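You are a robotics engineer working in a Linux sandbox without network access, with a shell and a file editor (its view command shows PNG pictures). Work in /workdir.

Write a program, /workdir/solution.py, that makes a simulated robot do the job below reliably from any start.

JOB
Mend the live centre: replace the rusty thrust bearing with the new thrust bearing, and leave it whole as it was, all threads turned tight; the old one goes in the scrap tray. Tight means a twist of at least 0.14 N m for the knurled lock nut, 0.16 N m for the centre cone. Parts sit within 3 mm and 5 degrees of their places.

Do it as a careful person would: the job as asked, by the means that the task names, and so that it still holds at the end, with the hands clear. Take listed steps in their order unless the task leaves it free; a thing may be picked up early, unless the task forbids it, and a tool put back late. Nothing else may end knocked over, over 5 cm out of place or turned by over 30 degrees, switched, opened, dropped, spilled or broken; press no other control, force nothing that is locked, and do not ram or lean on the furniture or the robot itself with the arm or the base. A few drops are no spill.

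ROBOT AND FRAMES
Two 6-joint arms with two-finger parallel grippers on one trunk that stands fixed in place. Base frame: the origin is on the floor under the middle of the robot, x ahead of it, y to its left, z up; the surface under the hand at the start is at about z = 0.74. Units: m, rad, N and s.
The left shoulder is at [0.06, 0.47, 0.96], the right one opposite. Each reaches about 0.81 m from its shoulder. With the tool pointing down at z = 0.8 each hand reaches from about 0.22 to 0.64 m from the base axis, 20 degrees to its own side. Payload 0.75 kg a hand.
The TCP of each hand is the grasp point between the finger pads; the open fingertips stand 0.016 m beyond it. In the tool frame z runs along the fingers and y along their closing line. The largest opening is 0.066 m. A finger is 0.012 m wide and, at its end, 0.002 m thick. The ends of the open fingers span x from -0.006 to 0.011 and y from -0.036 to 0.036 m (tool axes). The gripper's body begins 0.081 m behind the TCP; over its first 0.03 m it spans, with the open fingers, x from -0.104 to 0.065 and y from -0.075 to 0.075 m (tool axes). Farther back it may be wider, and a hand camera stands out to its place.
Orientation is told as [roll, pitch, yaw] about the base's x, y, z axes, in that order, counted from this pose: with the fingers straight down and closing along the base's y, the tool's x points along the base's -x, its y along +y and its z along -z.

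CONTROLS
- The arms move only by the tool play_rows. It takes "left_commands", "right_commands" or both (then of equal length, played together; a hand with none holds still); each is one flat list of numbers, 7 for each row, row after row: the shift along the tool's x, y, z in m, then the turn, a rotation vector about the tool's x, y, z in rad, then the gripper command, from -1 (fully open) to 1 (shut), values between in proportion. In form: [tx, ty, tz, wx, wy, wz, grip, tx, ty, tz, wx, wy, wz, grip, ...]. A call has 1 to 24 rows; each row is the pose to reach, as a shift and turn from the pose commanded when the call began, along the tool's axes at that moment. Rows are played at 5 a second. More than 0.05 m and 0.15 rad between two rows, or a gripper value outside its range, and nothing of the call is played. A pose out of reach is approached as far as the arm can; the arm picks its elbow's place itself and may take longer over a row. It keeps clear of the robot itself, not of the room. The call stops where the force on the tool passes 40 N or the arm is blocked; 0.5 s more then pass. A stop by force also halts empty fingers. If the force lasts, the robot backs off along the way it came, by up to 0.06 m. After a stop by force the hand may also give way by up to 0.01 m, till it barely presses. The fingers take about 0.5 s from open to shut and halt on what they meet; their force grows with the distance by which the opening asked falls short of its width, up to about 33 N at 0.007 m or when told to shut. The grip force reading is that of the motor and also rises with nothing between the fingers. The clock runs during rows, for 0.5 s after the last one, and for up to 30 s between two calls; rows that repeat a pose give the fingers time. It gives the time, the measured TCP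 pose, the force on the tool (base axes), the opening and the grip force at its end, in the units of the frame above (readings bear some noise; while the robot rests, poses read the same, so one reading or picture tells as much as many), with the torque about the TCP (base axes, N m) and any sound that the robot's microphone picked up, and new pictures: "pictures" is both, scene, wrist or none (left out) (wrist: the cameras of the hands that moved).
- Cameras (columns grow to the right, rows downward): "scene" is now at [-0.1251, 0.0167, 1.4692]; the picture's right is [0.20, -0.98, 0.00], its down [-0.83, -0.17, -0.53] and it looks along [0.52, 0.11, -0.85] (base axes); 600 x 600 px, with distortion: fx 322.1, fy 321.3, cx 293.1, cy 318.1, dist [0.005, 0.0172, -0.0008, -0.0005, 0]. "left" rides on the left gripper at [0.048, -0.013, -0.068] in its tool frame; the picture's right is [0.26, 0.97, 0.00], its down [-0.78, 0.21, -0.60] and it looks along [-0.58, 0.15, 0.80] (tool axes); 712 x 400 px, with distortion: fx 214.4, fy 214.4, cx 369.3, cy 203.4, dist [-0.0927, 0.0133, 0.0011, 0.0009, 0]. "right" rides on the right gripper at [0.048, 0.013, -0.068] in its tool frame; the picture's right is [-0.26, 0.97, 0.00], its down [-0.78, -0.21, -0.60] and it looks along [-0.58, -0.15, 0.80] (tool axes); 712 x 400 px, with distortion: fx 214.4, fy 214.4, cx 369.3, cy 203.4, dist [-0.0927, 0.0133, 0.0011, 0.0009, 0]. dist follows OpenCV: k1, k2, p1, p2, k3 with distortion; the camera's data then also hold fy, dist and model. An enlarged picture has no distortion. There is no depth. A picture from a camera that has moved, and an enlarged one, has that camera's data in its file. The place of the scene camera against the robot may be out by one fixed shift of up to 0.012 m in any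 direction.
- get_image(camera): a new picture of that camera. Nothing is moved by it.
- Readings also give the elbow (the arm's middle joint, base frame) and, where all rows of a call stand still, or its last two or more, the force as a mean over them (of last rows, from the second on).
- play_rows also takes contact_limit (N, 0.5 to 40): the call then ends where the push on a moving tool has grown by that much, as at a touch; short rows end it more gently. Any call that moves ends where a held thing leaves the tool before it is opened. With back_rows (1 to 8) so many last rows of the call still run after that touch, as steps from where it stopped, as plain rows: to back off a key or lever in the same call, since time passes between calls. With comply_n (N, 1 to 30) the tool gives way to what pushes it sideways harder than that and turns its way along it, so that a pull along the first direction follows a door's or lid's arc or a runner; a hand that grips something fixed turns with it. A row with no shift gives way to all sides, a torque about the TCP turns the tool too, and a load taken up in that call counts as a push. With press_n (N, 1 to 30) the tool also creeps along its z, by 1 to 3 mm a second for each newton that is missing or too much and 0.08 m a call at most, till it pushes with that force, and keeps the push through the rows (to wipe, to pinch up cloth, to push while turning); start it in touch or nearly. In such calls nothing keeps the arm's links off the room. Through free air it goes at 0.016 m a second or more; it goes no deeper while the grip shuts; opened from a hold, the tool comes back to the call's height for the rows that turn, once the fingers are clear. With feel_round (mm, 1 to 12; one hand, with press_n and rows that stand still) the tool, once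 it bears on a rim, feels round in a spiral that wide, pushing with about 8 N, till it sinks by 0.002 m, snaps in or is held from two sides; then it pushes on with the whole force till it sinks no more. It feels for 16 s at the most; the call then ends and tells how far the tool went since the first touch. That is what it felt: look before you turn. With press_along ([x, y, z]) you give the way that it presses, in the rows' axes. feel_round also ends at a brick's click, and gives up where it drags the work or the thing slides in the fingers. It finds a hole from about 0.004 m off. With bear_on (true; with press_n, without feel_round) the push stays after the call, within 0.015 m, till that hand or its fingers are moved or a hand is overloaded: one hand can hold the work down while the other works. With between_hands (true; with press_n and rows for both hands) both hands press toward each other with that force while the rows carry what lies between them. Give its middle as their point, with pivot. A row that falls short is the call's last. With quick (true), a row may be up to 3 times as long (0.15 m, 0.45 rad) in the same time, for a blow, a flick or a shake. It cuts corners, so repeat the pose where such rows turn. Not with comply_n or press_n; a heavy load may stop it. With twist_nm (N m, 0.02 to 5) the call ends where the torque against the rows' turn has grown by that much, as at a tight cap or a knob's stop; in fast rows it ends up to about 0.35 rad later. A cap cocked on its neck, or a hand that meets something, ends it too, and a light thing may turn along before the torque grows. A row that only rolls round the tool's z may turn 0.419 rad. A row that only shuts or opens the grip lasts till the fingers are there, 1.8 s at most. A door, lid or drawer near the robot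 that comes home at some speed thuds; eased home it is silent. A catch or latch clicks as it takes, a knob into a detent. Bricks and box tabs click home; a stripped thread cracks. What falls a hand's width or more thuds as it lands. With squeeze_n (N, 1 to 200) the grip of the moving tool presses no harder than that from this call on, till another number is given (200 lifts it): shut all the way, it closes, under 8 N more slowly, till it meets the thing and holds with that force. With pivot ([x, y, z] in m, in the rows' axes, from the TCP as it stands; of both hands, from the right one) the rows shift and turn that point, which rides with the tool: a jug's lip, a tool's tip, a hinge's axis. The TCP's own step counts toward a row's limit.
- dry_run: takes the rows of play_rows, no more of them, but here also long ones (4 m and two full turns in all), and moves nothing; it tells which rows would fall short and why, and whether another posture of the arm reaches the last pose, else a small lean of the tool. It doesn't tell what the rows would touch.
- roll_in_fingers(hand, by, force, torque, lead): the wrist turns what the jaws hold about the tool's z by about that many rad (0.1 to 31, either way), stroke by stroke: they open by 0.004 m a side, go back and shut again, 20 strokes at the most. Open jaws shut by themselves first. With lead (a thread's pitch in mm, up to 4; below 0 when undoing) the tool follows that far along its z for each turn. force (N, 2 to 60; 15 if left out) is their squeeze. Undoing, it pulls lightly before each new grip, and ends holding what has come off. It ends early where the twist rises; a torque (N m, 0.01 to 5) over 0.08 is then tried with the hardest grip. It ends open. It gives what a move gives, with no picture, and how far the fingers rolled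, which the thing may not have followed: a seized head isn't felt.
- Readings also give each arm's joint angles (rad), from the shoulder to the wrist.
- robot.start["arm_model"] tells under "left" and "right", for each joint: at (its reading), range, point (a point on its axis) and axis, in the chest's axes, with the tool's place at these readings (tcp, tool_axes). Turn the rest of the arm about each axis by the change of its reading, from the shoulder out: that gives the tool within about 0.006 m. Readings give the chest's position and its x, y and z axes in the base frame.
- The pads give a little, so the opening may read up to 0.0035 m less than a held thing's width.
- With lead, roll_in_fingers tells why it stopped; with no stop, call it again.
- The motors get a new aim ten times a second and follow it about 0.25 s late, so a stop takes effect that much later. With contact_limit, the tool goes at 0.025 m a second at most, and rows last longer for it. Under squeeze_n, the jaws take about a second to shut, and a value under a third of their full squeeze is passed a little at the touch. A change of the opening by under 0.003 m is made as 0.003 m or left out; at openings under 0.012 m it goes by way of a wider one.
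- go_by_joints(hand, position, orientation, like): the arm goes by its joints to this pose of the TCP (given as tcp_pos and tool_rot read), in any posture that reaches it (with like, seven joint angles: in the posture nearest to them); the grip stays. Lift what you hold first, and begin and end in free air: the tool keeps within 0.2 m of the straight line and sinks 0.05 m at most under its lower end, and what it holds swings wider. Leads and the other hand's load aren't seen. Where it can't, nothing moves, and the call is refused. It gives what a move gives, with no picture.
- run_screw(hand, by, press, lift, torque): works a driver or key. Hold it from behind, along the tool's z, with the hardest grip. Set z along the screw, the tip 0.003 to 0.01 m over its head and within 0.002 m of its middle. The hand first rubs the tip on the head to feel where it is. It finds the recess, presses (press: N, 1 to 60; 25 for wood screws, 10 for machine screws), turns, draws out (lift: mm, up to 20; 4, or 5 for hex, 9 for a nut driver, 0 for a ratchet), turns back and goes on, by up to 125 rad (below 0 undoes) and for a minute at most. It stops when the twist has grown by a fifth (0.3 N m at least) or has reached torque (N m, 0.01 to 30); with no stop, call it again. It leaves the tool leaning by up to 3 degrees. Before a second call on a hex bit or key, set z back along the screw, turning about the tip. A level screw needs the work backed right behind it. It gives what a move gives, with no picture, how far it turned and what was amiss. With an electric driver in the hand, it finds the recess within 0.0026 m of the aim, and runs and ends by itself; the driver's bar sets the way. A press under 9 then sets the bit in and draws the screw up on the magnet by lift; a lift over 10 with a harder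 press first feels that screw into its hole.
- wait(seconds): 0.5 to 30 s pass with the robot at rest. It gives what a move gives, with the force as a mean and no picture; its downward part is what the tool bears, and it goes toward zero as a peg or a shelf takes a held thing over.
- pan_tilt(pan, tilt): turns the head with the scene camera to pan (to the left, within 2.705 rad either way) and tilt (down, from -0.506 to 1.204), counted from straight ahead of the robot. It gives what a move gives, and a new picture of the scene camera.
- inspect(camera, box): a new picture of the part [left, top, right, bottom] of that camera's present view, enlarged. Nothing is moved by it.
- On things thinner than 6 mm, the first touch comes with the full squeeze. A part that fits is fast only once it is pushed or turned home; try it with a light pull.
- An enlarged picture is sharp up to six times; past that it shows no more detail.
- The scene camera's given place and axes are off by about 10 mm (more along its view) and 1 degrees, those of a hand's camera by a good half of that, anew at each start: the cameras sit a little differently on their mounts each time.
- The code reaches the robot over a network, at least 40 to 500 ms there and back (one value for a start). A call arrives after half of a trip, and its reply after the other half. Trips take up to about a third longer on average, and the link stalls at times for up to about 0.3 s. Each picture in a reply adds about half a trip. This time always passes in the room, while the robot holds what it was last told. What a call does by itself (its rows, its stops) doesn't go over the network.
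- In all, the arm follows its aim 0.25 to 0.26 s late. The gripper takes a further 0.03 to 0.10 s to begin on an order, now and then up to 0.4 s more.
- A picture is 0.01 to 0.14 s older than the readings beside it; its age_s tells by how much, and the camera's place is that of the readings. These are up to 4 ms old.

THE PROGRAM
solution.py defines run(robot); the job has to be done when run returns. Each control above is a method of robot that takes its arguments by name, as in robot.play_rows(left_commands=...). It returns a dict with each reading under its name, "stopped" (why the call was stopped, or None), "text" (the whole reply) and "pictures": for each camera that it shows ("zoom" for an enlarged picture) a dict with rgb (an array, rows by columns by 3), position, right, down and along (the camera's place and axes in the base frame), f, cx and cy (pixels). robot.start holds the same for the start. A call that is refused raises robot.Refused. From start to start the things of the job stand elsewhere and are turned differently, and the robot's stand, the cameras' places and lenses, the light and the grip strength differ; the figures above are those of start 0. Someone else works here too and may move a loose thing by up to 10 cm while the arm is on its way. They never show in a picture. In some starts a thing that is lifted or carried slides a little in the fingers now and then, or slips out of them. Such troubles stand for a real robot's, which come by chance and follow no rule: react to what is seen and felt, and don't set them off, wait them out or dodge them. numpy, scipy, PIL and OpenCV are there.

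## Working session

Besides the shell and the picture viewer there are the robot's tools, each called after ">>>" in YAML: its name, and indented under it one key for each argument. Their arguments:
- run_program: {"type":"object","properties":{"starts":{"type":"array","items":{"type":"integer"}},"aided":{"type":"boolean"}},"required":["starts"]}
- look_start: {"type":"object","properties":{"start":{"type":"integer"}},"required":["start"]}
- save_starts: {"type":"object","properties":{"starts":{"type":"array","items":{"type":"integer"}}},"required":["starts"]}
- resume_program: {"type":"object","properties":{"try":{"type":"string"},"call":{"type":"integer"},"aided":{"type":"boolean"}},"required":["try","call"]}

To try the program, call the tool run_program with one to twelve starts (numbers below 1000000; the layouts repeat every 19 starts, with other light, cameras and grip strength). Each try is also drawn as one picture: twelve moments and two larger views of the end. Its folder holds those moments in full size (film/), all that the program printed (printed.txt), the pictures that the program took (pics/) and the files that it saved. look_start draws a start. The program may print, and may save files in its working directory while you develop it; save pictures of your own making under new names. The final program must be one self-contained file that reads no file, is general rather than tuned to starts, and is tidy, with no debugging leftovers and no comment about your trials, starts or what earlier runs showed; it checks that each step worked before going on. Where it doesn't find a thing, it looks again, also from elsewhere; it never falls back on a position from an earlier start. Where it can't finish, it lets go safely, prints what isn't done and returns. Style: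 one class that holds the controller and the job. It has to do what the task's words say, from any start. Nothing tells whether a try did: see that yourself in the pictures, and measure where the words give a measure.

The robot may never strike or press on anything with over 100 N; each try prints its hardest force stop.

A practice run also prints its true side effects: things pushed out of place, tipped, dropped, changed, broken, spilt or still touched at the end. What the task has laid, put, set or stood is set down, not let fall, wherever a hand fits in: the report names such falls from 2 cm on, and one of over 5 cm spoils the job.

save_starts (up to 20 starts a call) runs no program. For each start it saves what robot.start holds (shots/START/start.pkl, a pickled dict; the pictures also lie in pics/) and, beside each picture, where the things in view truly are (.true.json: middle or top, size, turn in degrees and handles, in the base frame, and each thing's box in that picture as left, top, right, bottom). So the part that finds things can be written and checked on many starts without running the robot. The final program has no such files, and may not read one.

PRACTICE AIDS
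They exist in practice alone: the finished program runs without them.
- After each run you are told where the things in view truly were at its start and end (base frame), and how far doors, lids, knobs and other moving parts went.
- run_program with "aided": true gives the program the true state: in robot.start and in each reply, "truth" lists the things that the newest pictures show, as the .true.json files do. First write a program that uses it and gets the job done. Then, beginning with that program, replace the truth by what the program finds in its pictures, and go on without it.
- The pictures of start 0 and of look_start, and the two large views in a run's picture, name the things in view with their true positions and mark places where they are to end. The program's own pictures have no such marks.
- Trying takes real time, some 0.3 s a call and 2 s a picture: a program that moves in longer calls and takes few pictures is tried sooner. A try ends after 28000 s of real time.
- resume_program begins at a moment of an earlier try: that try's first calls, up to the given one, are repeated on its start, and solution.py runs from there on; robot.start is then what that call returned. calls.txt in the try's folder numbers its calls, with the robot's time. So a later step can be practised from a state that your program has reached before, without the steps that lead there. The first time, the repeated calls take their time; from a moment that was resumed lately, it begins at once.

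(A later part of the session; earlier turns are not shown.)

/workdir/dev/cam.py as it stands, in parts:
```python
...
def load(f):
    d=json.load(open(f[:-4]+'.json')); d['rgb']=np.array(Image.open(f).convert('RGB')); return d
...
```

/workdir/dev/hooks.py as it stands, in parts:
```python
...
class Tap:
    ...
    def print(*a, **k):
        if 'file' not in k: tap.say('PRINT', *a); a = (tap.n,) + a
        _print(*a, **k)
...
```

View /workdir/runs/021_start10/film.png

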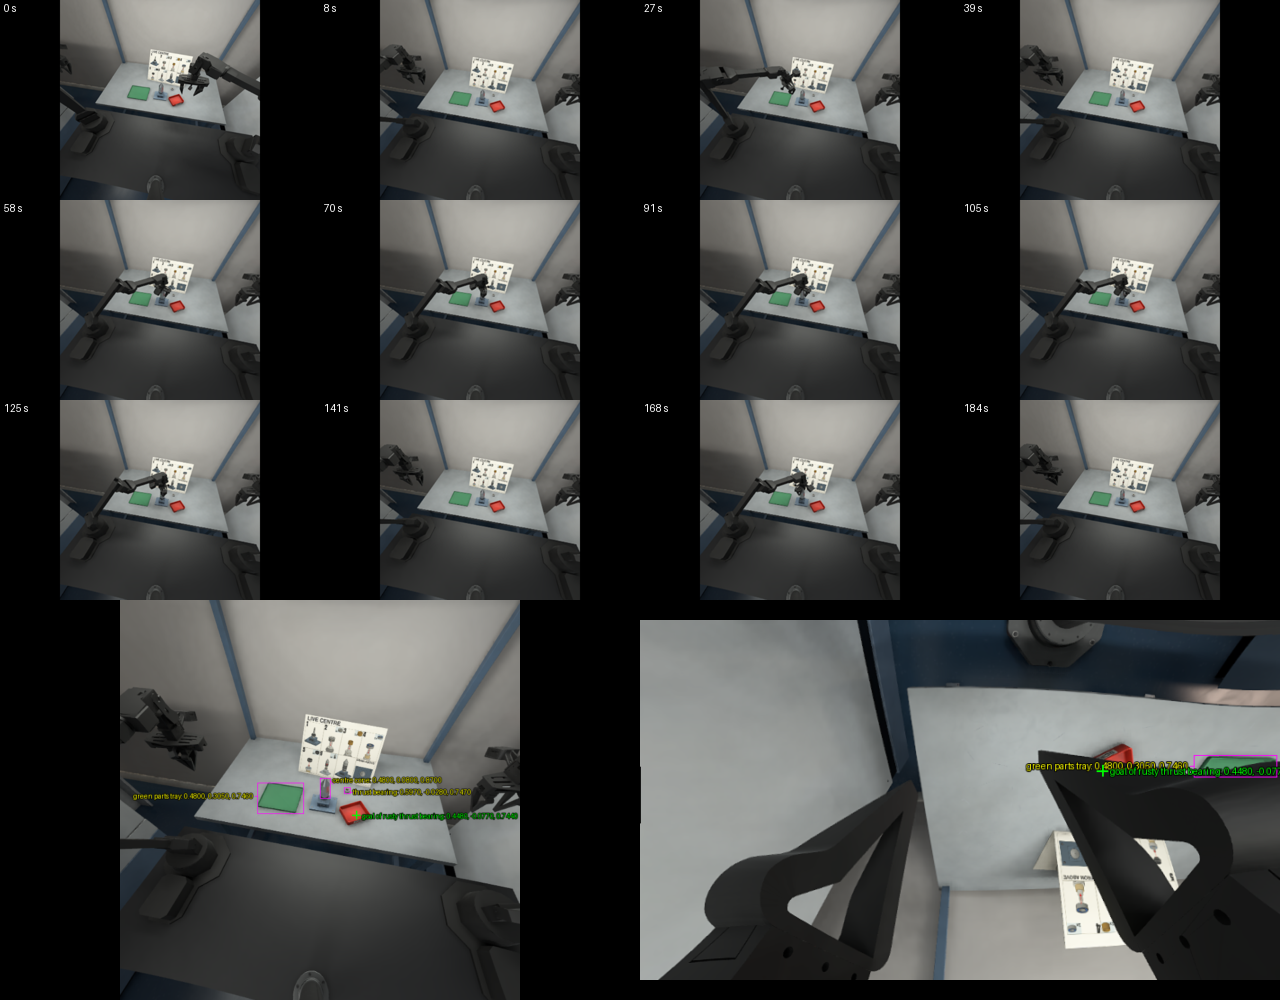

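```bash
cd /workdir; grep -e "mount right" -e "joints right" runs/021_start{0,3}/dbg.txt | head -8 | cut -c1-170; grep -v -e locate -e align runs/021_start7/dbg.txt | awk '$1>=70 && $1<=326' | cut -c1-165; python3 -c "
import pickle;L=pickle.load(open('runs/021_start7/log.pkl','rb'));print(L[0][3]['arm_model']['left']['range'])"
```

```text
runs/021_start0/dbg.txt:317 mount right [ 6.3802 -6.157  -9.6428] [-0.0142  0.2227  0.5653] 101 
runs/021_start0/dbg.txt:334 mount right [ 6.4881 -6.1073 -9.818 ] [0.0091 0.2128 0.5627] 103 
runs/021_start0/dbg.txt:351 mount right [ 6.4396 -6.2042 -9.5879] [-0.0251  0.1824  0.5413] 105 
runs/021_start0/dbg.txt:419 mount right [ 6.3771 -6.1649 -9.7695] [-0.0233  0.2507  0.5548] 106 
runs/021_start0/dbg.txt:436 mount right [ 6.4475 -6.1902 -9.7227] [-0.0231  0.1993  0.549 ] 108 
runs/021_start0/dbg.txt:453 mount right [ 6.4938 -6.1964 -9.5395] [-0.0236  0.1347  0.5465] 106 
runs/021_start0/dbg.txt:521 mount right [ 6.3733 -6.1673 -9.6645] [-0.0207  0.2246  0.5556] 106 
runs/021_start0/dbg.txt:538 mount right [ 6.376  -6.1582 -9.6643] [-0.0056  0.2263  0.553 ] 108 
72   pull 0.0224 TRUE z 0.8400 tilt 0
74   hold centre cone [ 0.9  0.  36.4] 0.35 [ 1.4  0.  36.7] 0.41 tip 0.5 TRUE z 0.8920 tilt 0 err [ 0.9 -0.2 -0.1]
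74 put left centre cone [0.3679 0.4208 0.744 ] yaw -1.20 lean 0.0 gap 0.022 cost -0.23 
81   down True -0.0018 TRUE z 0.7440 tilt 0
85 see left centre cone [0.3681 0.4191 0.7419] score 0.34 warm -0.02 TRUE z 0.7440 tilt 0 err [-1.5 -1.1 -2.1]
85 STEP take_off knurled lock nut 0  t 143 real 117
99   grasp knurled lock nut 0.0257 TRUE z 0.8635 tilt 0
104   grasp knurled lock nut 0.0259 TRUE z 0.8645 tilt 0
109   grasp knurled lock nut 0.0252 TRUE z 0.8655 tilt 0
114   grasp knurled lock nut 0.0259 TRUE z 0.8675 tilt 0
119   grasp knurled lock nut 0.0254 TRUE z 0.8685 tilt 0
124   grasp knurled lock nut 0.0257 TRUE z 0.8695 tilt 0
129   grasp knurled lock nut 0.0256 TRUE z 0.8715 tilt 0
132   pull 0.0177 TRUE z 0.8905 tilt 0
133   hold knurled lock nut [ 0.8  0.  19. ] 0.39 [ 1.4  0.  18.6] 0.4 tip 1.4 TRUE z 0.8905 tilt 0 err [0.3 0.4 0.2]
133 put left knurled lock nut [0.3709 0.2968 0.744 ] yaw -1.55 lean 0.0 gap 0.025 cost 0.13 
141   down True -0.0011 TRUE z 0.7435 tilt 0
145 see left knurled lock nut [0.3688 0.2972 0.7436] score 0.42 warm -0.02 TRUE z 0.7435 tilt 0 err [-0.8 -1.1  0.1]
145 STEP take_off sealed ball bearing 0  t 253 real 189
158   grasp sealed ball bearing 0.0301 TRUE z 0.8525 tilt 0
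161   hold sealed ball bearing [ 1.6  0.  16.4] 0.54 [ 1.7  0.  16.4] 0.54 tip 0.6 TRUE z 0.8935 tilt 0 err [1.3 0.3 1.4]
161 put left sealed ball bearing [0.3224 0.3576 0.744 ] yaw -1.44 lean 0.0 gap 0.002 cost 0.76 
162 SOUND heard: thud
162 play_rows STOPPED stopped in row 10 (left hand): the held thing left the tool; the commanded pose is now the measured one
162 PRINT Trouble: the sealed ball bearing slipped out of the fingers.
162 STEP take_off sealed ball bearing 1  t 280 real 206
166 leaflet [0.5916 0.117 ] 0.03 0.58 
167 see scene new thrust bearing [ 0.3239 -0.0816  0.74  ] score 0.45 warm -0.04 TRUE z 0.7395 tilt 0 err [ 5.3 -0.9  0.5]
168 see scene centre cone [0.3626 0.42   0.744 ] score 0.41 warm -0.08 TRUE z 0.7440 tilt 0 err [-7.  -0.2  0. ]
169 see scene knurled lock nut [0.3671 0.299  0.744 ] score 0.53 warm -0.07 TRUE z 0.7435 tilt 0 err [-2.5  0.8  0.5]
170 see scene sealed ball bearing [0.3097 0.3097 0.744 ] score 0.02 warm -0.24 TRUE z 0.7435 tilt 0 err [-96.9 -11.5   0.5]
170 tray parts tray [0.3695 0.3589 0.0287] 0.0011 
170 tray scrap tray [ 0.462  -0.1345  1.612 ] 0.0012 
170 STEP take_off brass spacer 0  t 286 real 217
184   grasp brass spacer 0.0214 TRUE z 0.8380 tilt 0
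187   hold brass spacer [ 2.4  0.  18.4] 0.56 [ 2.4  0.  18.4] 0.56 tip 0.0 TRUE z 0.8910 tilt 0 err [0.9 1.1 1.4]
187 put left brass spacer [0.4165 0.3602 0.744 ] yaw -0.04 lean 0.0 gap 0.003 cost 0.69 
193   down True -0.0005 TRUE z 0.7440 tilt 0
197 see left brass spacer [0.4142 0.3598 0.7436] score 0.61 warm 1.02 TRUE z 0.7440 tilt 0 err [-1.4 -0.5 -0.4]
197 STEP scrap rusty thrust bearing 0  t 332 real 248
212   grasp rusty thrust bearing 0.0302 TRUE z 0.8235 tilt 0
215   hold rusty thrust bearing [ 1.4  0.  17.9] 0.63 [ 1.3  0.  18. ] 0.67 tip -1.0 TRUE z 0.8905 tilt 0 err [0.6 0.4 1. ]
215 put left rusty thrust bearing [0.26 0.02 0.74] yaw -1.15 lean 0.0 gap 0.037 cost 0.00 
220   down True 0.0024 TRUE z 0.7405 tilt 1
224 see left rusty thrust bearing [0.2569 0.0213 0.743 ] score 0.67 warm 0.69 TRUE z 0.7395 tilt 0 err [ 0.3 -0.9  3.5]
224 pick right rusty thrust bearing [0.2569 0.0213 0.74  ] yaw 1.19 lean 0.0 gap 0.042 cost 0.00 
232 mount right [ 2.8173  1.4853 -1.6012] [ 0.1014  0.1321 -0.581 ] 105 
243 joints right [-0.1  0.4 -0.6] [ 0.3  0.6 -1.  -1.5  1.3 -2.1] [0.3746 0.1332] cost 9 [3, 3, 3, 3, 3] 
248 see right rusty thrust bearing [0.2594 0.0212 0.7391] score 0.59 warm 0.70 TRUE z 0.7395 tilt 0 err [ 2.8 -1.  -0.4]
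251 see right rusty thrust bearing [0.2595 0.0207 0.7395] score 0.59 warm 0.67 TRUE z 0.7395 tilt 0 err [ 2.9 -1.5  0. ]
251   pick [-0.2 -0.3 -4.6] [-0.2  0.4 -0.3] 
253 see right rusty thrust bearing [0.2594 0.0209 0.7394] score 0.57 warm 0.67 TRUE z 0.7395 tilt 0 err [ 2.8 -1.3 -0.1]
253   pick [ 1.2 -0.7  0.9] [-0.  -0.2  0.3] 
255   grasp rusty thrust bearing 0.031 TRUE z 0.7405 tilt 0
257   hold rusty thrust bearing [ 2.9 -0.4 18. ] 0.52 [ 2.5 -0.4 18.2] 0.57 tip -1.4 TRUE z 0.7575 tilt 0 err [ 3.1 -0.8 -0.7]
257 put right rusty thrust bearing [ 0.462  -0.1345  0.744 ] yaw 0.05 lean 0.0 gap 0.016 cost 0.22 
264   down True -0.0002 TRUE z 0.7445 tilt 1
268 see right rusty thrust bearing [ 0.4596 -0.1348  0.7439] score 0.47 warm 0.70 TRUE z 0.7435 tilt 0 err [ 4.  -2.   0.4]
268 STEP fit new thrust bearing 0  t 451 real 320
268 pick left new thrust bearing [ 0.3239 -0.0816  0.74  ] yaw -1.12 lean 0.2 gap 0.034 cost 0.20 
277 see left new thrust bearing [ 0.3188 -0.0805  0.7436] score 0.39 warm -0.01 TRUE z 0.7395 tilt 0 err [0.2 0.3 4.1]
280 see left new thrust bearing [ 0.319  -0.081   0.7429] score 0.47 warm -0.01 TRUE z 0.7395 tilt 0 err [ 0.4 -0.2  3.4]
280   pick [ 2.6  1.9 -5.4] [ 0.4 -0.1  0.3] 
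282 see left new thrust bearing [ 0.319  -0.0811  0.743 ] score 0.48 warm -0.01 TRUE z 0.7395 tilt 0 err [ 0.4 -0.4  3.5]
282   pick [0.1 0.2 0.6] [-0.  -0.  -0.1] 
284   grasp new thrust bearing 0.0302 TRUE z 0.7405 tilt 0
286   hold new thrust bearing [ 5.6 -0.1 19.7] 0.4 [ 5.5 -0.1 19.8] 0.41 tip -0.5 TRUE z 0.7565 tilt 0 err [ 0.5 -0.9  3.3]
292   hold new thrust bearing [ 6.   0.  22.4] 0.48 [ 6.1  0.  22.3] 0.52 tip 1.4 TRUE z 0.8925 tilt 1 err [0.8 0.2 1. ]
300   hold new thrust bearing [ 6.3 -0.1 22. ] 0.49 [ 6.2 -0.1 22. ] 0.5 tip -0.5 TRUE z 0.8855 tilt 0 err [0.5 0.6 1. ]
303   hold new thrust bearing [ 6.   0.  22.4] 0.48 [ 6.1  0.  22.3] 0.48 tip 0.5 TRUE z 0.8595 tilt 1 err [ 1.  -0.2  1.1]
303   pushed 5 0.8606 TRUE z 0.8595 tilt 1
306   hold new thrust bearing [ 6.   0.  22.4] 0.28 [ 6.2  0.  22.3] 0.28 tip 0.5 TRUE z 0.8235 tilt 2 err [ 0.7 -0.1  0.6]
306   pushed 6 0.8241 TRUE z 0.8235 tilt 2
310 see left new thrust bearing [0.3746 0.1332 0.8251] score 0.15 warm -0.01 TRUE z 0.8235 tilt 0 err [0.  0.  1.6]
310 PRINT Trouble: the new thrust bearing is not seen on its seat.
310 STEP fit new thrust bearing 1  t 516 real 361
315 see left new thrust bearing [0.3746 0.1332 0.825 ] score 0.29 warm 0.01 TRUE z 0.8235 tilt 0 err [0.  0.  1.5]
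318 leaflet [0.5916 0.117 ] 0.03 0.58 
319 see scene centre cone [0.3626 0.42   0.744 ] score 0.42 warm -0.07 TRUE z 0.7440 tilt 0 err [-7.  -0.2  0. ]
320 see scene knurled lock nut [0.3671 0.299  0.744 ] score 0.53 warm -0.07 TRUE z 0.7435 tilt 0 err [-2.5  0.8  0.5]
321 see scene brass spacer [0.4103 0.3619 0.744 ] score 0.66 warm 0.94 TRUE z 0.7440 tilt 0 err [-5.3  1.7  0. ]
322 see scene rusty thrust bearing [ 0.4621 -0.1309  0.744 ] score 0.68 warm 0.66 TRUE z 0.7435 tilt 0 err [6.5 1.9 0.5]
322 tray parts tray [0.3695 0.3589 0.0286] 0.0011 
322 tray scrap tray [ 0.462  -0.1345  1.612 ] 0.0012 
324 see left new thrust bearing [0.3746 0.1332 0.8242] score 0.19 warm -0.01 TRUE z 0.8235 tilt 0 err [0.  0.  0.7]
324 PRINT Trouble: the new thrust bearing is not seen on its seat.
324 STEP fit new thrust bearing 2  t 527 real 373
[[-3.05433, 3.05433], [-1.81514, 1.22173], [0.0, 0.0], [0.03491, 3.10669], [-3.05433, 3.05433], [-1.8326, 2.19911], [-3.05433, 3.05433]]
```

```bash
cd /workdir; ls; ls dev runs | head -80; wc -l dev/core.py; sed -n 1,330p dev/core.py
```

```text
dev
pics
runs
shots
solution.py
start0
dev:
base.py
calls.py
cam.py
core.py
core_old.py
e1.py
e10.py
e11.py
e12.py
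e13.py
e14.py
e2.py
e3.py
e4.py
e5.py
e6.py
e7.py
e8.py
e9.py
fr.py
hooks.py
kin.py
mk.sh
mont.py
off.py
res.py
rims.py

runs:
002_start0
003_start0
004_start0
005_start0
006_start0
007_start0
007_start12
007_start2
007_start5
008_start0
009_start0
009_start14
009_start3
010_start0
010_start14
011_start0
012_start0
012_start1
012_start2
012_start3
012_start4
012_start5
012_start6
012_start7
012_start8
012_start9
013_start10
013_start11
013_start12
013_start13
013_start14
013_start15
013_start16
013_start17
013_start18
014_start0
015_start0
016_start0
017_start0
018_start0
019_start0
020_start0
021_start0
021_start10
021_start3
021_start7
1263 dev/core.py
"""Replace the thrust bearing of a live centre.

The left arm works at the spindle; the right arm fetches and carries what lies beyond its reach. The arms read their
poses only roughly, so the hand cameras are calibrated on the fingers and on the screws of the base plate, and every
close approach is steered by them.
"""
import itertools
from collections import namedtuple
from functools import partial
from types import SimpleNamespace

import cv2
import numpy as np
from scipy import ndimage
from scipy.optimize import least_squares
from scipy.spatial.transform import Rotation

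UP = np.array([0.0, 0.0, 1.0])
FINGERS_DOWN = np.diag([-1.0, 1.0, -1.0])

# The robot.
SHOULDERS = {'left': np.array([0.06, 0.47, 0.96]), 'right': np.array([0.06, -0.47, 0.96])}
PARKED = {'left': np.array([0.3, 0.5, 1.07]), 'right': np.array([0.3, -0.4, 1.07])}
JOINTS = [0, 1, 3, 4, 5, 6]
HAND_LENGTH = 0.2
REACH = 0.588
WRIST_TURN = 2.75
FULL_OPENING = 0.066
FINGERTIP = 0.016
MOUNT_SPREAD = np.array([0.006] * 3 + [0.008] * 3)
PLAY_SPREAD = np.array([0.003, 0.0015, 0.0015, 0.005, 0.005, 0.005])
SLACK = np.array([0.003, 0.013, 0.009, 0.002, 0.004, 0.005])
HOP = np.array([0.005, -0.012, -0.016, 0.004, 0.028, 0.008])
# Boxes round the hand, in the tool frame: x from, x to, half width, z from, z to, share of the opening in the width.
HAND_BOXES = np.array([[-0.006, 0.011, 0.006, 0.006, 0.016, 0.5], [-0.011, 0.013, 0.012, -0.006, 0.006, 0.5],
                       [-0.014, 0.015, 0.016, -0.015, -0.006, 0.5], [-0.02, 0.02, 0.025, -0.035, -0.015, 0.5],
                       [-0.03, 0.03, 0.035, -0.081, -0.035, 0.5], [0.03, 0.068, 0.03, -0.1, -0.055, 0],
                       [-0.035, 0.035, 0.075, -0.111, -0.081, 0], [-0.104, -0.03, 0.025, -0.14, -0.081, 0],
                       [-0.055, 0.055, 0.055, -0.25, -0.111, 0]])
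SMALL_LEANS = (0, 0.1, -0.1, 0.2, -0.2)
LEANS = SMALL_LEANS + (0.3, -0.3, 0.4, -0.4, 0.5, -0.5, 0.6)
# Where the hands look over the bench from: hand, x, y and yaw.
LOOKOUTS = (('left', 0.32, 0.28, -0.3), ('left', 0.4, 0.16, -1.0), ('left', 0.44, 0.2, -2.8), ('left', 0.42, 0.14, 1.4),
            ('right', 0.32, -0.14, 0.3), ('right', 0.42, -0.12, 2.4))
# Where a hand looks at the plate from to be calibrated: outward, leftward, height, turn of the wrist and lean.
VIEWPOINTS = ((0, -0.025, 0.985, 0.7, 0), (-0.015, 0.01, 0.975, -0.3, 0), (0.015, 0.02, 0.97, -1.5, 0),
              (-0.05, 0, 0.965, 0, 0.25), (0.025, -0.035, 0.97, 1.6, 0), (0.01, -0.02, 0.96, 0.5, 0))

# The bench. Sizes are lengths along x, y and z.
TABLE = 0.74
TRAY_FLOOR = 0.744
SPINDLE_TOP = 0.88
WORK_AREA = ((0.2, 0.72), (-0.3, 0.6))
PLATE_SIZE = np.array([0.1, 0.13, 0.011])
BLOCK_SIZE = np.array([0.06, 0.06, 0.04])
SCREWS = np.array([[x, y, 0.015] for x in (-0.038, 0.038) for y in (-0.053, 0.053)])
LEAFLET = np.array([[0, -0.21, 0], [0, 0.21, 0], [0.16, 0.21, 0.265], [0.16, -0.21, 0.265]])
Tray = namedtuple('Tray', 'name size tint')
PARTS_TRAY = Tray('parts tray', (0.17, 0.2, 0.012), (-3, 6, -3))
SCRAP_TRAY = Tray('scrap tray', (0.12, 0.1, 0.03), (2.2, -1.1, -1.1))
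PLATE_TINT = (-7, 0, 7)

# Turned parts. point: length of the conical top; seat: height of the underside when fitted; thread: how far it screws
# down; hold: height of the TCP over the underside; warmth: range of log(red / blue); rims: radius and height of edges.
Part = namedtuple('Part', 'name radius bore height point seat thread hold weight warmth rims')
PITCH = 0.0015
TIGHT, BARELY_TIGHT = 0.25, 0.19
GOOD_FIT = 0.28
THRUST_RIMS = ((0.0158, 0.015), (0.0077, 0.0146), (0.016, 0.001), (0.0073, 0.002))
NEW = Part('new thrust bearing', 0.016, 0.0073, 0.015, 0, 0.8235, 0, 0.0185, 0, (-0.45, 0.35), THRUST_RIMS)
RUSTY = Part('rusty thrust bearing', 0.016, 0.0073, 0.015, 0, 0.8235, 0, 0.0185, 0, (0.35, 3), THRUST_RIMS)
SPACER = Part('brass spacer', 0.0115, 0.0073, 0.014, 0, 0.8385, 0, 0.0195, 0, (0.3, 3),
              ((0.0115, 0.0136), (0.0076, 0.0138), (0.0115, 0.001), (0.0073, 0.002)))
BALL = Part('sealed ball bearing', 0.016, 0.0073, 0.011, 0, 0.8525, 0, 0.018, 0, (-3, -0.3),
            ((0.0159, 0.0107), (0.014, 0.0106), (0.0099, 0.011), (0.0077, 0.0106), (0.016, 0.0005), (0.0074, 0.0014)))
NUT = Part('knurled lock nut', 0.0132, 0.0054, 0.015, 0, 0.8635, 0.009, 0.0195, 0, (-0.45, 0.45),
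           ((0.0132, 0.015), (0.0054, 0.0142), (0.0137, 0.004), (0.0058, 0.001)))
CONE = Part('centre cone', 0.0209, 0, 0.104, 0.032, 0.813, 0.005, 0.036, 5, (-0.6, 0.6),
            ((0.0207, 0.0004), (0.0207, 0.0415), (0.0209, 0.0718)))


def turn(vector):
    return cv2.Rodrigues(np.asarray(vector, float))[0]


def turn_vector(matrix):
    return Rotation.from_matrix(matrix).as_rotvec()


def frame(position=(0, 0, 0), axes=np.eye(3)):
    pose = np.eye(4)
    pose[:3, :3], pose[:3, 3] = axes, position
    return pose


def on_table(x, y, yaw=0.0):
    return frame([x, y, TABLE], turn(UP * yaw))


def nudge(pose, twist):
    """The pose shifted, and turned about its own origin, along the outer axes."""
    return frame(pose[:3, 3] + twist[:3], turn(twist[3:]) @ pose[:3, :3])


def raised(pose, height):
    return frame(pose[:3, 3] + UP * height, pose[:3, :3])


def apply(pose, points):
    return np.asarray(points) @ pose[:3, :3].T + pose[:3, 3]


def inverse(pose):
    return frame(-pose[:3, 3] @ pose[:3, :3], pose[:3, :3].T)


def upright(position, yaw=0.0, lean=0.0):
    """A tool pose with level closing line; a positive lean points the fingers away from the camera's side."""
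    return frame(position, turn(UP * yaw) @ turn([0, -lean, 0]) @ FINGERS_DOWN)


def grasp_pose(part, place, yaw, lean=0.0, off_axis=0.003):
    """The tool's pose with the ends of the pads, off_axis along the tool's x, on the axis of a part at place."""
    pads = upright(place + UP * (part.hold - 0.012 + 0.004 * abs(lean)), yaw, lean)
    return pads @ frame([-off_axis, 0, -0.012])


def stretch(hand, tool):
    """The distance from the shoulder to the wrist."""
    return np.linalg.norm(apply(tool, -HAND_LENGTH * UP) - SHOULDERS[hand])


def apart(one, other):
    """The level distance."""
    return np.linalg.norm((np.asarray(one) - other)[..., :2], axis=-1)


def within(pose, size, place):
    """Whether a place lies over a rectangle."""
    return bool((np.abs(apply(inverse(pose), place)[:2]) < np.array(size[:2]) / 2).all())


def bearing(origin, target):
    return np.arctan2(target[1] - origin[1], target[0] - origin[0])


def grid(*ticks):
    return np.stack(np.meshgrid(*ticks, indexing='ij'), -1).reshape(-1, len(ticks))


def box_corners(size):
    return grid([-0.5, 0.5], [-0.5, 0.5], [0, 1]) * size


def box_walls(size):
    corners = np.array([[-0.5, -0.5, 0], [-0.5, 0.5, 0], [0.5, 0.5, 0], [0.5, -0.5, 0]]) * size
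    rim = polygon(corners, 0.005)[0]
    return np.concatenate([rim + UP * height for height in np.arange(size[2], 0, -0.008)])


def column(place, radius, top):
    """Points on an upright cylinder that reaches from the table to the given height."""
    angles, heights = grid(np.arange(16) * np.pi / 8, np.arange(top, TABLE, -0.008)).T
    return np.c_[place[0] + radius * np.cos(angles), place[1] + radius * np.sin(angles), heights]


def polygon(corners, spacing):
    """Points along a closed polygon, and its direction at each."""
    points, tangents = [], []
    for start, end in zip(corners, np.roll(corners, -1, axis=0)):
        length = np.linalg.norm(end - start)
        shares = np.arange(0, 1, spacing / length)
        points.append(start + np.outer(shares, end - start))
        tangents.append(np.tile((end - start) / length, (len(shares), 1)))
    return np.concatenate(points), np.concatenate(tangents)


def clearance(tool, opening, points):
    """The least distance between the hand and the points."""
    local = apply(inverse(tool), points)[:, None]
    x_from, x_to, half, z_from, z_to, share = HAND_BOXES.T
    low, high = np.c_[x_from, -half - share * opening, z_from], np.c_[x_to, half + share * opening, z_to]
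    return np.linalg.norm(np.maximum(np.maximum(low - local, local - high), 0), axis=2).min(initial=1)


def camera_pose(picture):
    u, _, v = np.linalg.svd(np.array([picture['right'], picture['down'], picture['along']]).T)
    return frame(picture['position'], u @ v)


def project(view, points, pose=None):
    local = apply(inverse(view.pose if pose is None else pose), points)
    return local[..., :2] / np.maximum(local[..., 2:], 1e-3) * view.f + view.centre


def sample(image, pixels):
    flat = pixels.reshape(-1, 2)
    out = [ndimage.map_coordinates(layer, flat.T[::-1], order=1, cval=np.nan)
           for layer in np.atleast_3d(image).transpose(2, 0, 1)]
    return np.stack(out, -1).reshape(pixels.shape[:-1] + image.shape[2:])


def log_colours(rgb):
    return np.log(rgb.astype(np.float32) + 14)


def normals(view, points, tangents, pose=None):
    pixels = project(view, points, pose)
    along = project(view, points + 1e-4 * tangents, pose) - pixels
    along /= np.linalg.norm(along, axis=-1, keepdims=True) + 1e-12
    return pixels, along[..., ::-1] * [-1, 1]


def top_view(view, centre, half, step):
    """The picture laid onto the level plane through centre; columns run along x, rows along y."""
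    ticks = np.arange(-int(half / step), int(half / step) + 1) * step
    points = np.stack(np.meshgrid(ticks, ticks, [0.0]), -1)[:, :, 0] + centre
    pixels = project(view, points).astype(np.float32)
    return cv2.remap(view.rgb, pixels, None, cv2.INTER_CUBIC), points


def part_outline(part, eye):
    """Points and directions of the edges of a part that are seen from eye, all in the part's frame."""
    facing = np.arctan2(eye[1], eye[0])
    points, tangents = [], []
    for radius, height in part.rims:
        angles = facing + np.linspace(-np.pi, np.pi, int(16 + radius * 1500), endpoint=False)
        points.append(np.c_[radius * np.cos(angles), radius * np.sin(angles), np.full_like(angles, height)])
        tangents.append(np.c_[-np.sin(angles), np.cos(angles), 0 * angles])
    heights = np.arange(0.003, part.height - part.point - 0.001, 0.004)
    for side in (-1, 1):
        angle = facing + side * np.arccos(min(part.radius / np.hypot(*eye[:2]), 1))
        points.append(np.outer(heights, UP) + part.radius * np.array([np.cos(angle), np.sin(angle), 0]))
        tangents.append(np.tile(UP, (len(heights), 1)))
    points, tangents = np.concatenate(points), np.concatenate(tangents)
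    rays = (eye - points) / np.linalg.norm(eye - points, axis=1, keepdims=True)
    path = points + rays * np.geomspace(0.001, 0.08, 30)[:, None, None]
    radius, height = np.hypot(path[..., 0], path[..., 1]), path[..., 2]
    wall = part.radius * np.minimum(1, (part.height - height) / (part.point + 1e-6))
    hidden = ((radius < wall - 0.0005) & (radius > part.bore + 0.0003) & (height > 0)).any(0)
    return points[~hidden], tangents[~hidden]


def edge_field(view, blur):
    """Products of the colour gradients, scaled so that faint and strong edges count much alike."""
    blur = round(blur, 1)
    if blur not in view.fields:
        level = cv2.GaussianBlur(log_colours(view.rgb), (0, 0), blur)
        down, right = (blur * slope for slope in np.gradient(level, axis=(0, 1)))
        field = np.dstack([(right * right).mean(2), (right * down).mean(2), (down * down).mean(2)])
        size = 2 * int(1.5 * blur + 1) + 1
        strongest = cv2.blur(cv2.dilate(np.sqrt(field[..., 0] + field[..., 2]), np.ones((size, size))), (size, size))
        view.fields[blur] = field / (strongest[..., None] + 0.02) ** 2
    return view.fields[blur]


def fit_outline(view, outline, size, pose, span, step, finest):
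    """The pose within span (a twist) at which an outline best meets the picture's edges, and its score."""
    lever = np.r_[1, 1, 1, [size] * 3]
    free = np.asarray(span) > 0
    pixel = np.linalg.norm(view.pose[:3, 3] - pose[:3, 3]) / view.f
    step = max(step, 1.3 * pixel)
    counts = np.ceil(np.asarray(span) * lever / step).astype(int)
    while True:
        twists = grid(*[np.arange(-count, count + 1) for count in counts]) * step / lever
        points, tangents = outline(apply(inverse(pose), view.pose[:3, 3]))
        points = apply(pose, points)
        x, y = normals(view, points, tangents @ pose[:3, :3].T)[1].T
        pivot = points.mean(0)
        edges = edge_field(view, max(0.55 * step / pixel, 0.9))
        scores = []
        for some in np.array_split(twists, len(twists) // 4000 + 1):
            pixels = project(view, points + some[:, None, :3] + np.cross(some[:, None, 3:], points - pivot))
            field = cv2.remap(edges, pixels.astype(np.float32), None, cv2.INTER_LINEAR)
            across = field[..., 0] * x * x + 2 * field[..., 1] * x * y + field[..., 2] * y * y
            along = field[..., 0] + field[..., 2] - across
            scores.extend((np.sqrt(np.abs(across)) - np.sqrt(np.abs(along))).mean(1))
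        best = twists[np.argmax(scores)]
        pose = nudge(pose, np.r_[best[:3] + np.cross(best[3:], pose[:3, 3] - pivot), best[3:]])
        if step < finest:
            return pose, max(scores)
        step, counts = step / 2, 3 * free if free.sum() < 4 else 2 * free


def fit_part(view, part, pose, span, finest=0.0002):
    return fit_outline(view, partial(part_outline, part), 0.6 * part.height + 0.006, pose, span, 0.001, finest)


def finger_outline(opening):
    """Points and directions of the fingertips' edges as a hand camera sees them, in the tool frame."""
    points, tangents = [], []
    for side in (-1, 1):
        near = np.array([0.0084, side * opening / 2, FINGERTIP])
        far = np.array([-0.0017, side * opening / 2, FINGERTIP])
        outer = near + [0, side * 0.0015, 0]
        for start, end in ((outer + 0.014 * np.array([0.195, side * 0.451, -1]), outer), (near, far),
                           (far, far + 0.014 * np.array([-0.361, side * 0.101, -1]))):
            points += [start + share * (end - start) for share in np.linspace(0.12, 0.88, 9)]
            tangents += [side * (end - start) / np.linalg.norm(end - start)] * 9
    return np.array(points), np.array(tangents)


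def screw_heads(view, centre, half):
    """Places, on the level of centre, of whole bright screw heads with a dark socket."""
    step = 0.0003
    image, points = top_view(view, centre, half, step)
    grey = cv2.GaussianBlur(image.astype(np.float32).mean(2), (0, 0), 1.2)
    level = np.log(grey + 12)
    ring = np.zeros((23, 23), np.uint8)
    cv2.circle(ring, (11, 11), 10, 1)
    response = cv2.GaussianBlur(cv2.erode(level, ring) - level, (0, 0), 1.0)
    rows, columns = np.nonzero((response == cv2.dilate(response, np.ones((15, 15)))) & (response > 0.3))
    y, x = np.mgrid[-15:16, -15:16]
    radius = np.hypot(x, y)
    heads = []
    for place in np.c_[columns, rows].astype(float):
        for _ in range(3):
            patch = cv2.getRectSubPix(grey, (31, 31), tuple(place))
            rim = patch[(radius > 9.5) & (radius < 12.5)]
            dark, bright = patch[radius < 2].mean(), np.median(rim)
            weight = np.clip((0.65 - (patch - dark) / max(bright - dark, 1)) / 0.4, 0, 1) * (radius < 10) + 1e-9
            place += [(weight * x).sum() / weight.sum(), (weight * y).sum() / weight.sum()]
        if np.percentile(rim, 3) > dark + 0.62 * (bright - dark) and 25 < weight.sum() < 200:
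            heads.append(points[0, 0] + np.r_[place * step, 0])
    return np.reshape(heads, (-1, 3))


def pair_screws(heads, plate, slack, tolerance):
    """The plate's screws that were seen, and their heads, for a plate that lies within slack of the given pose."""
    expected = apply(plate, SCREWS)
```

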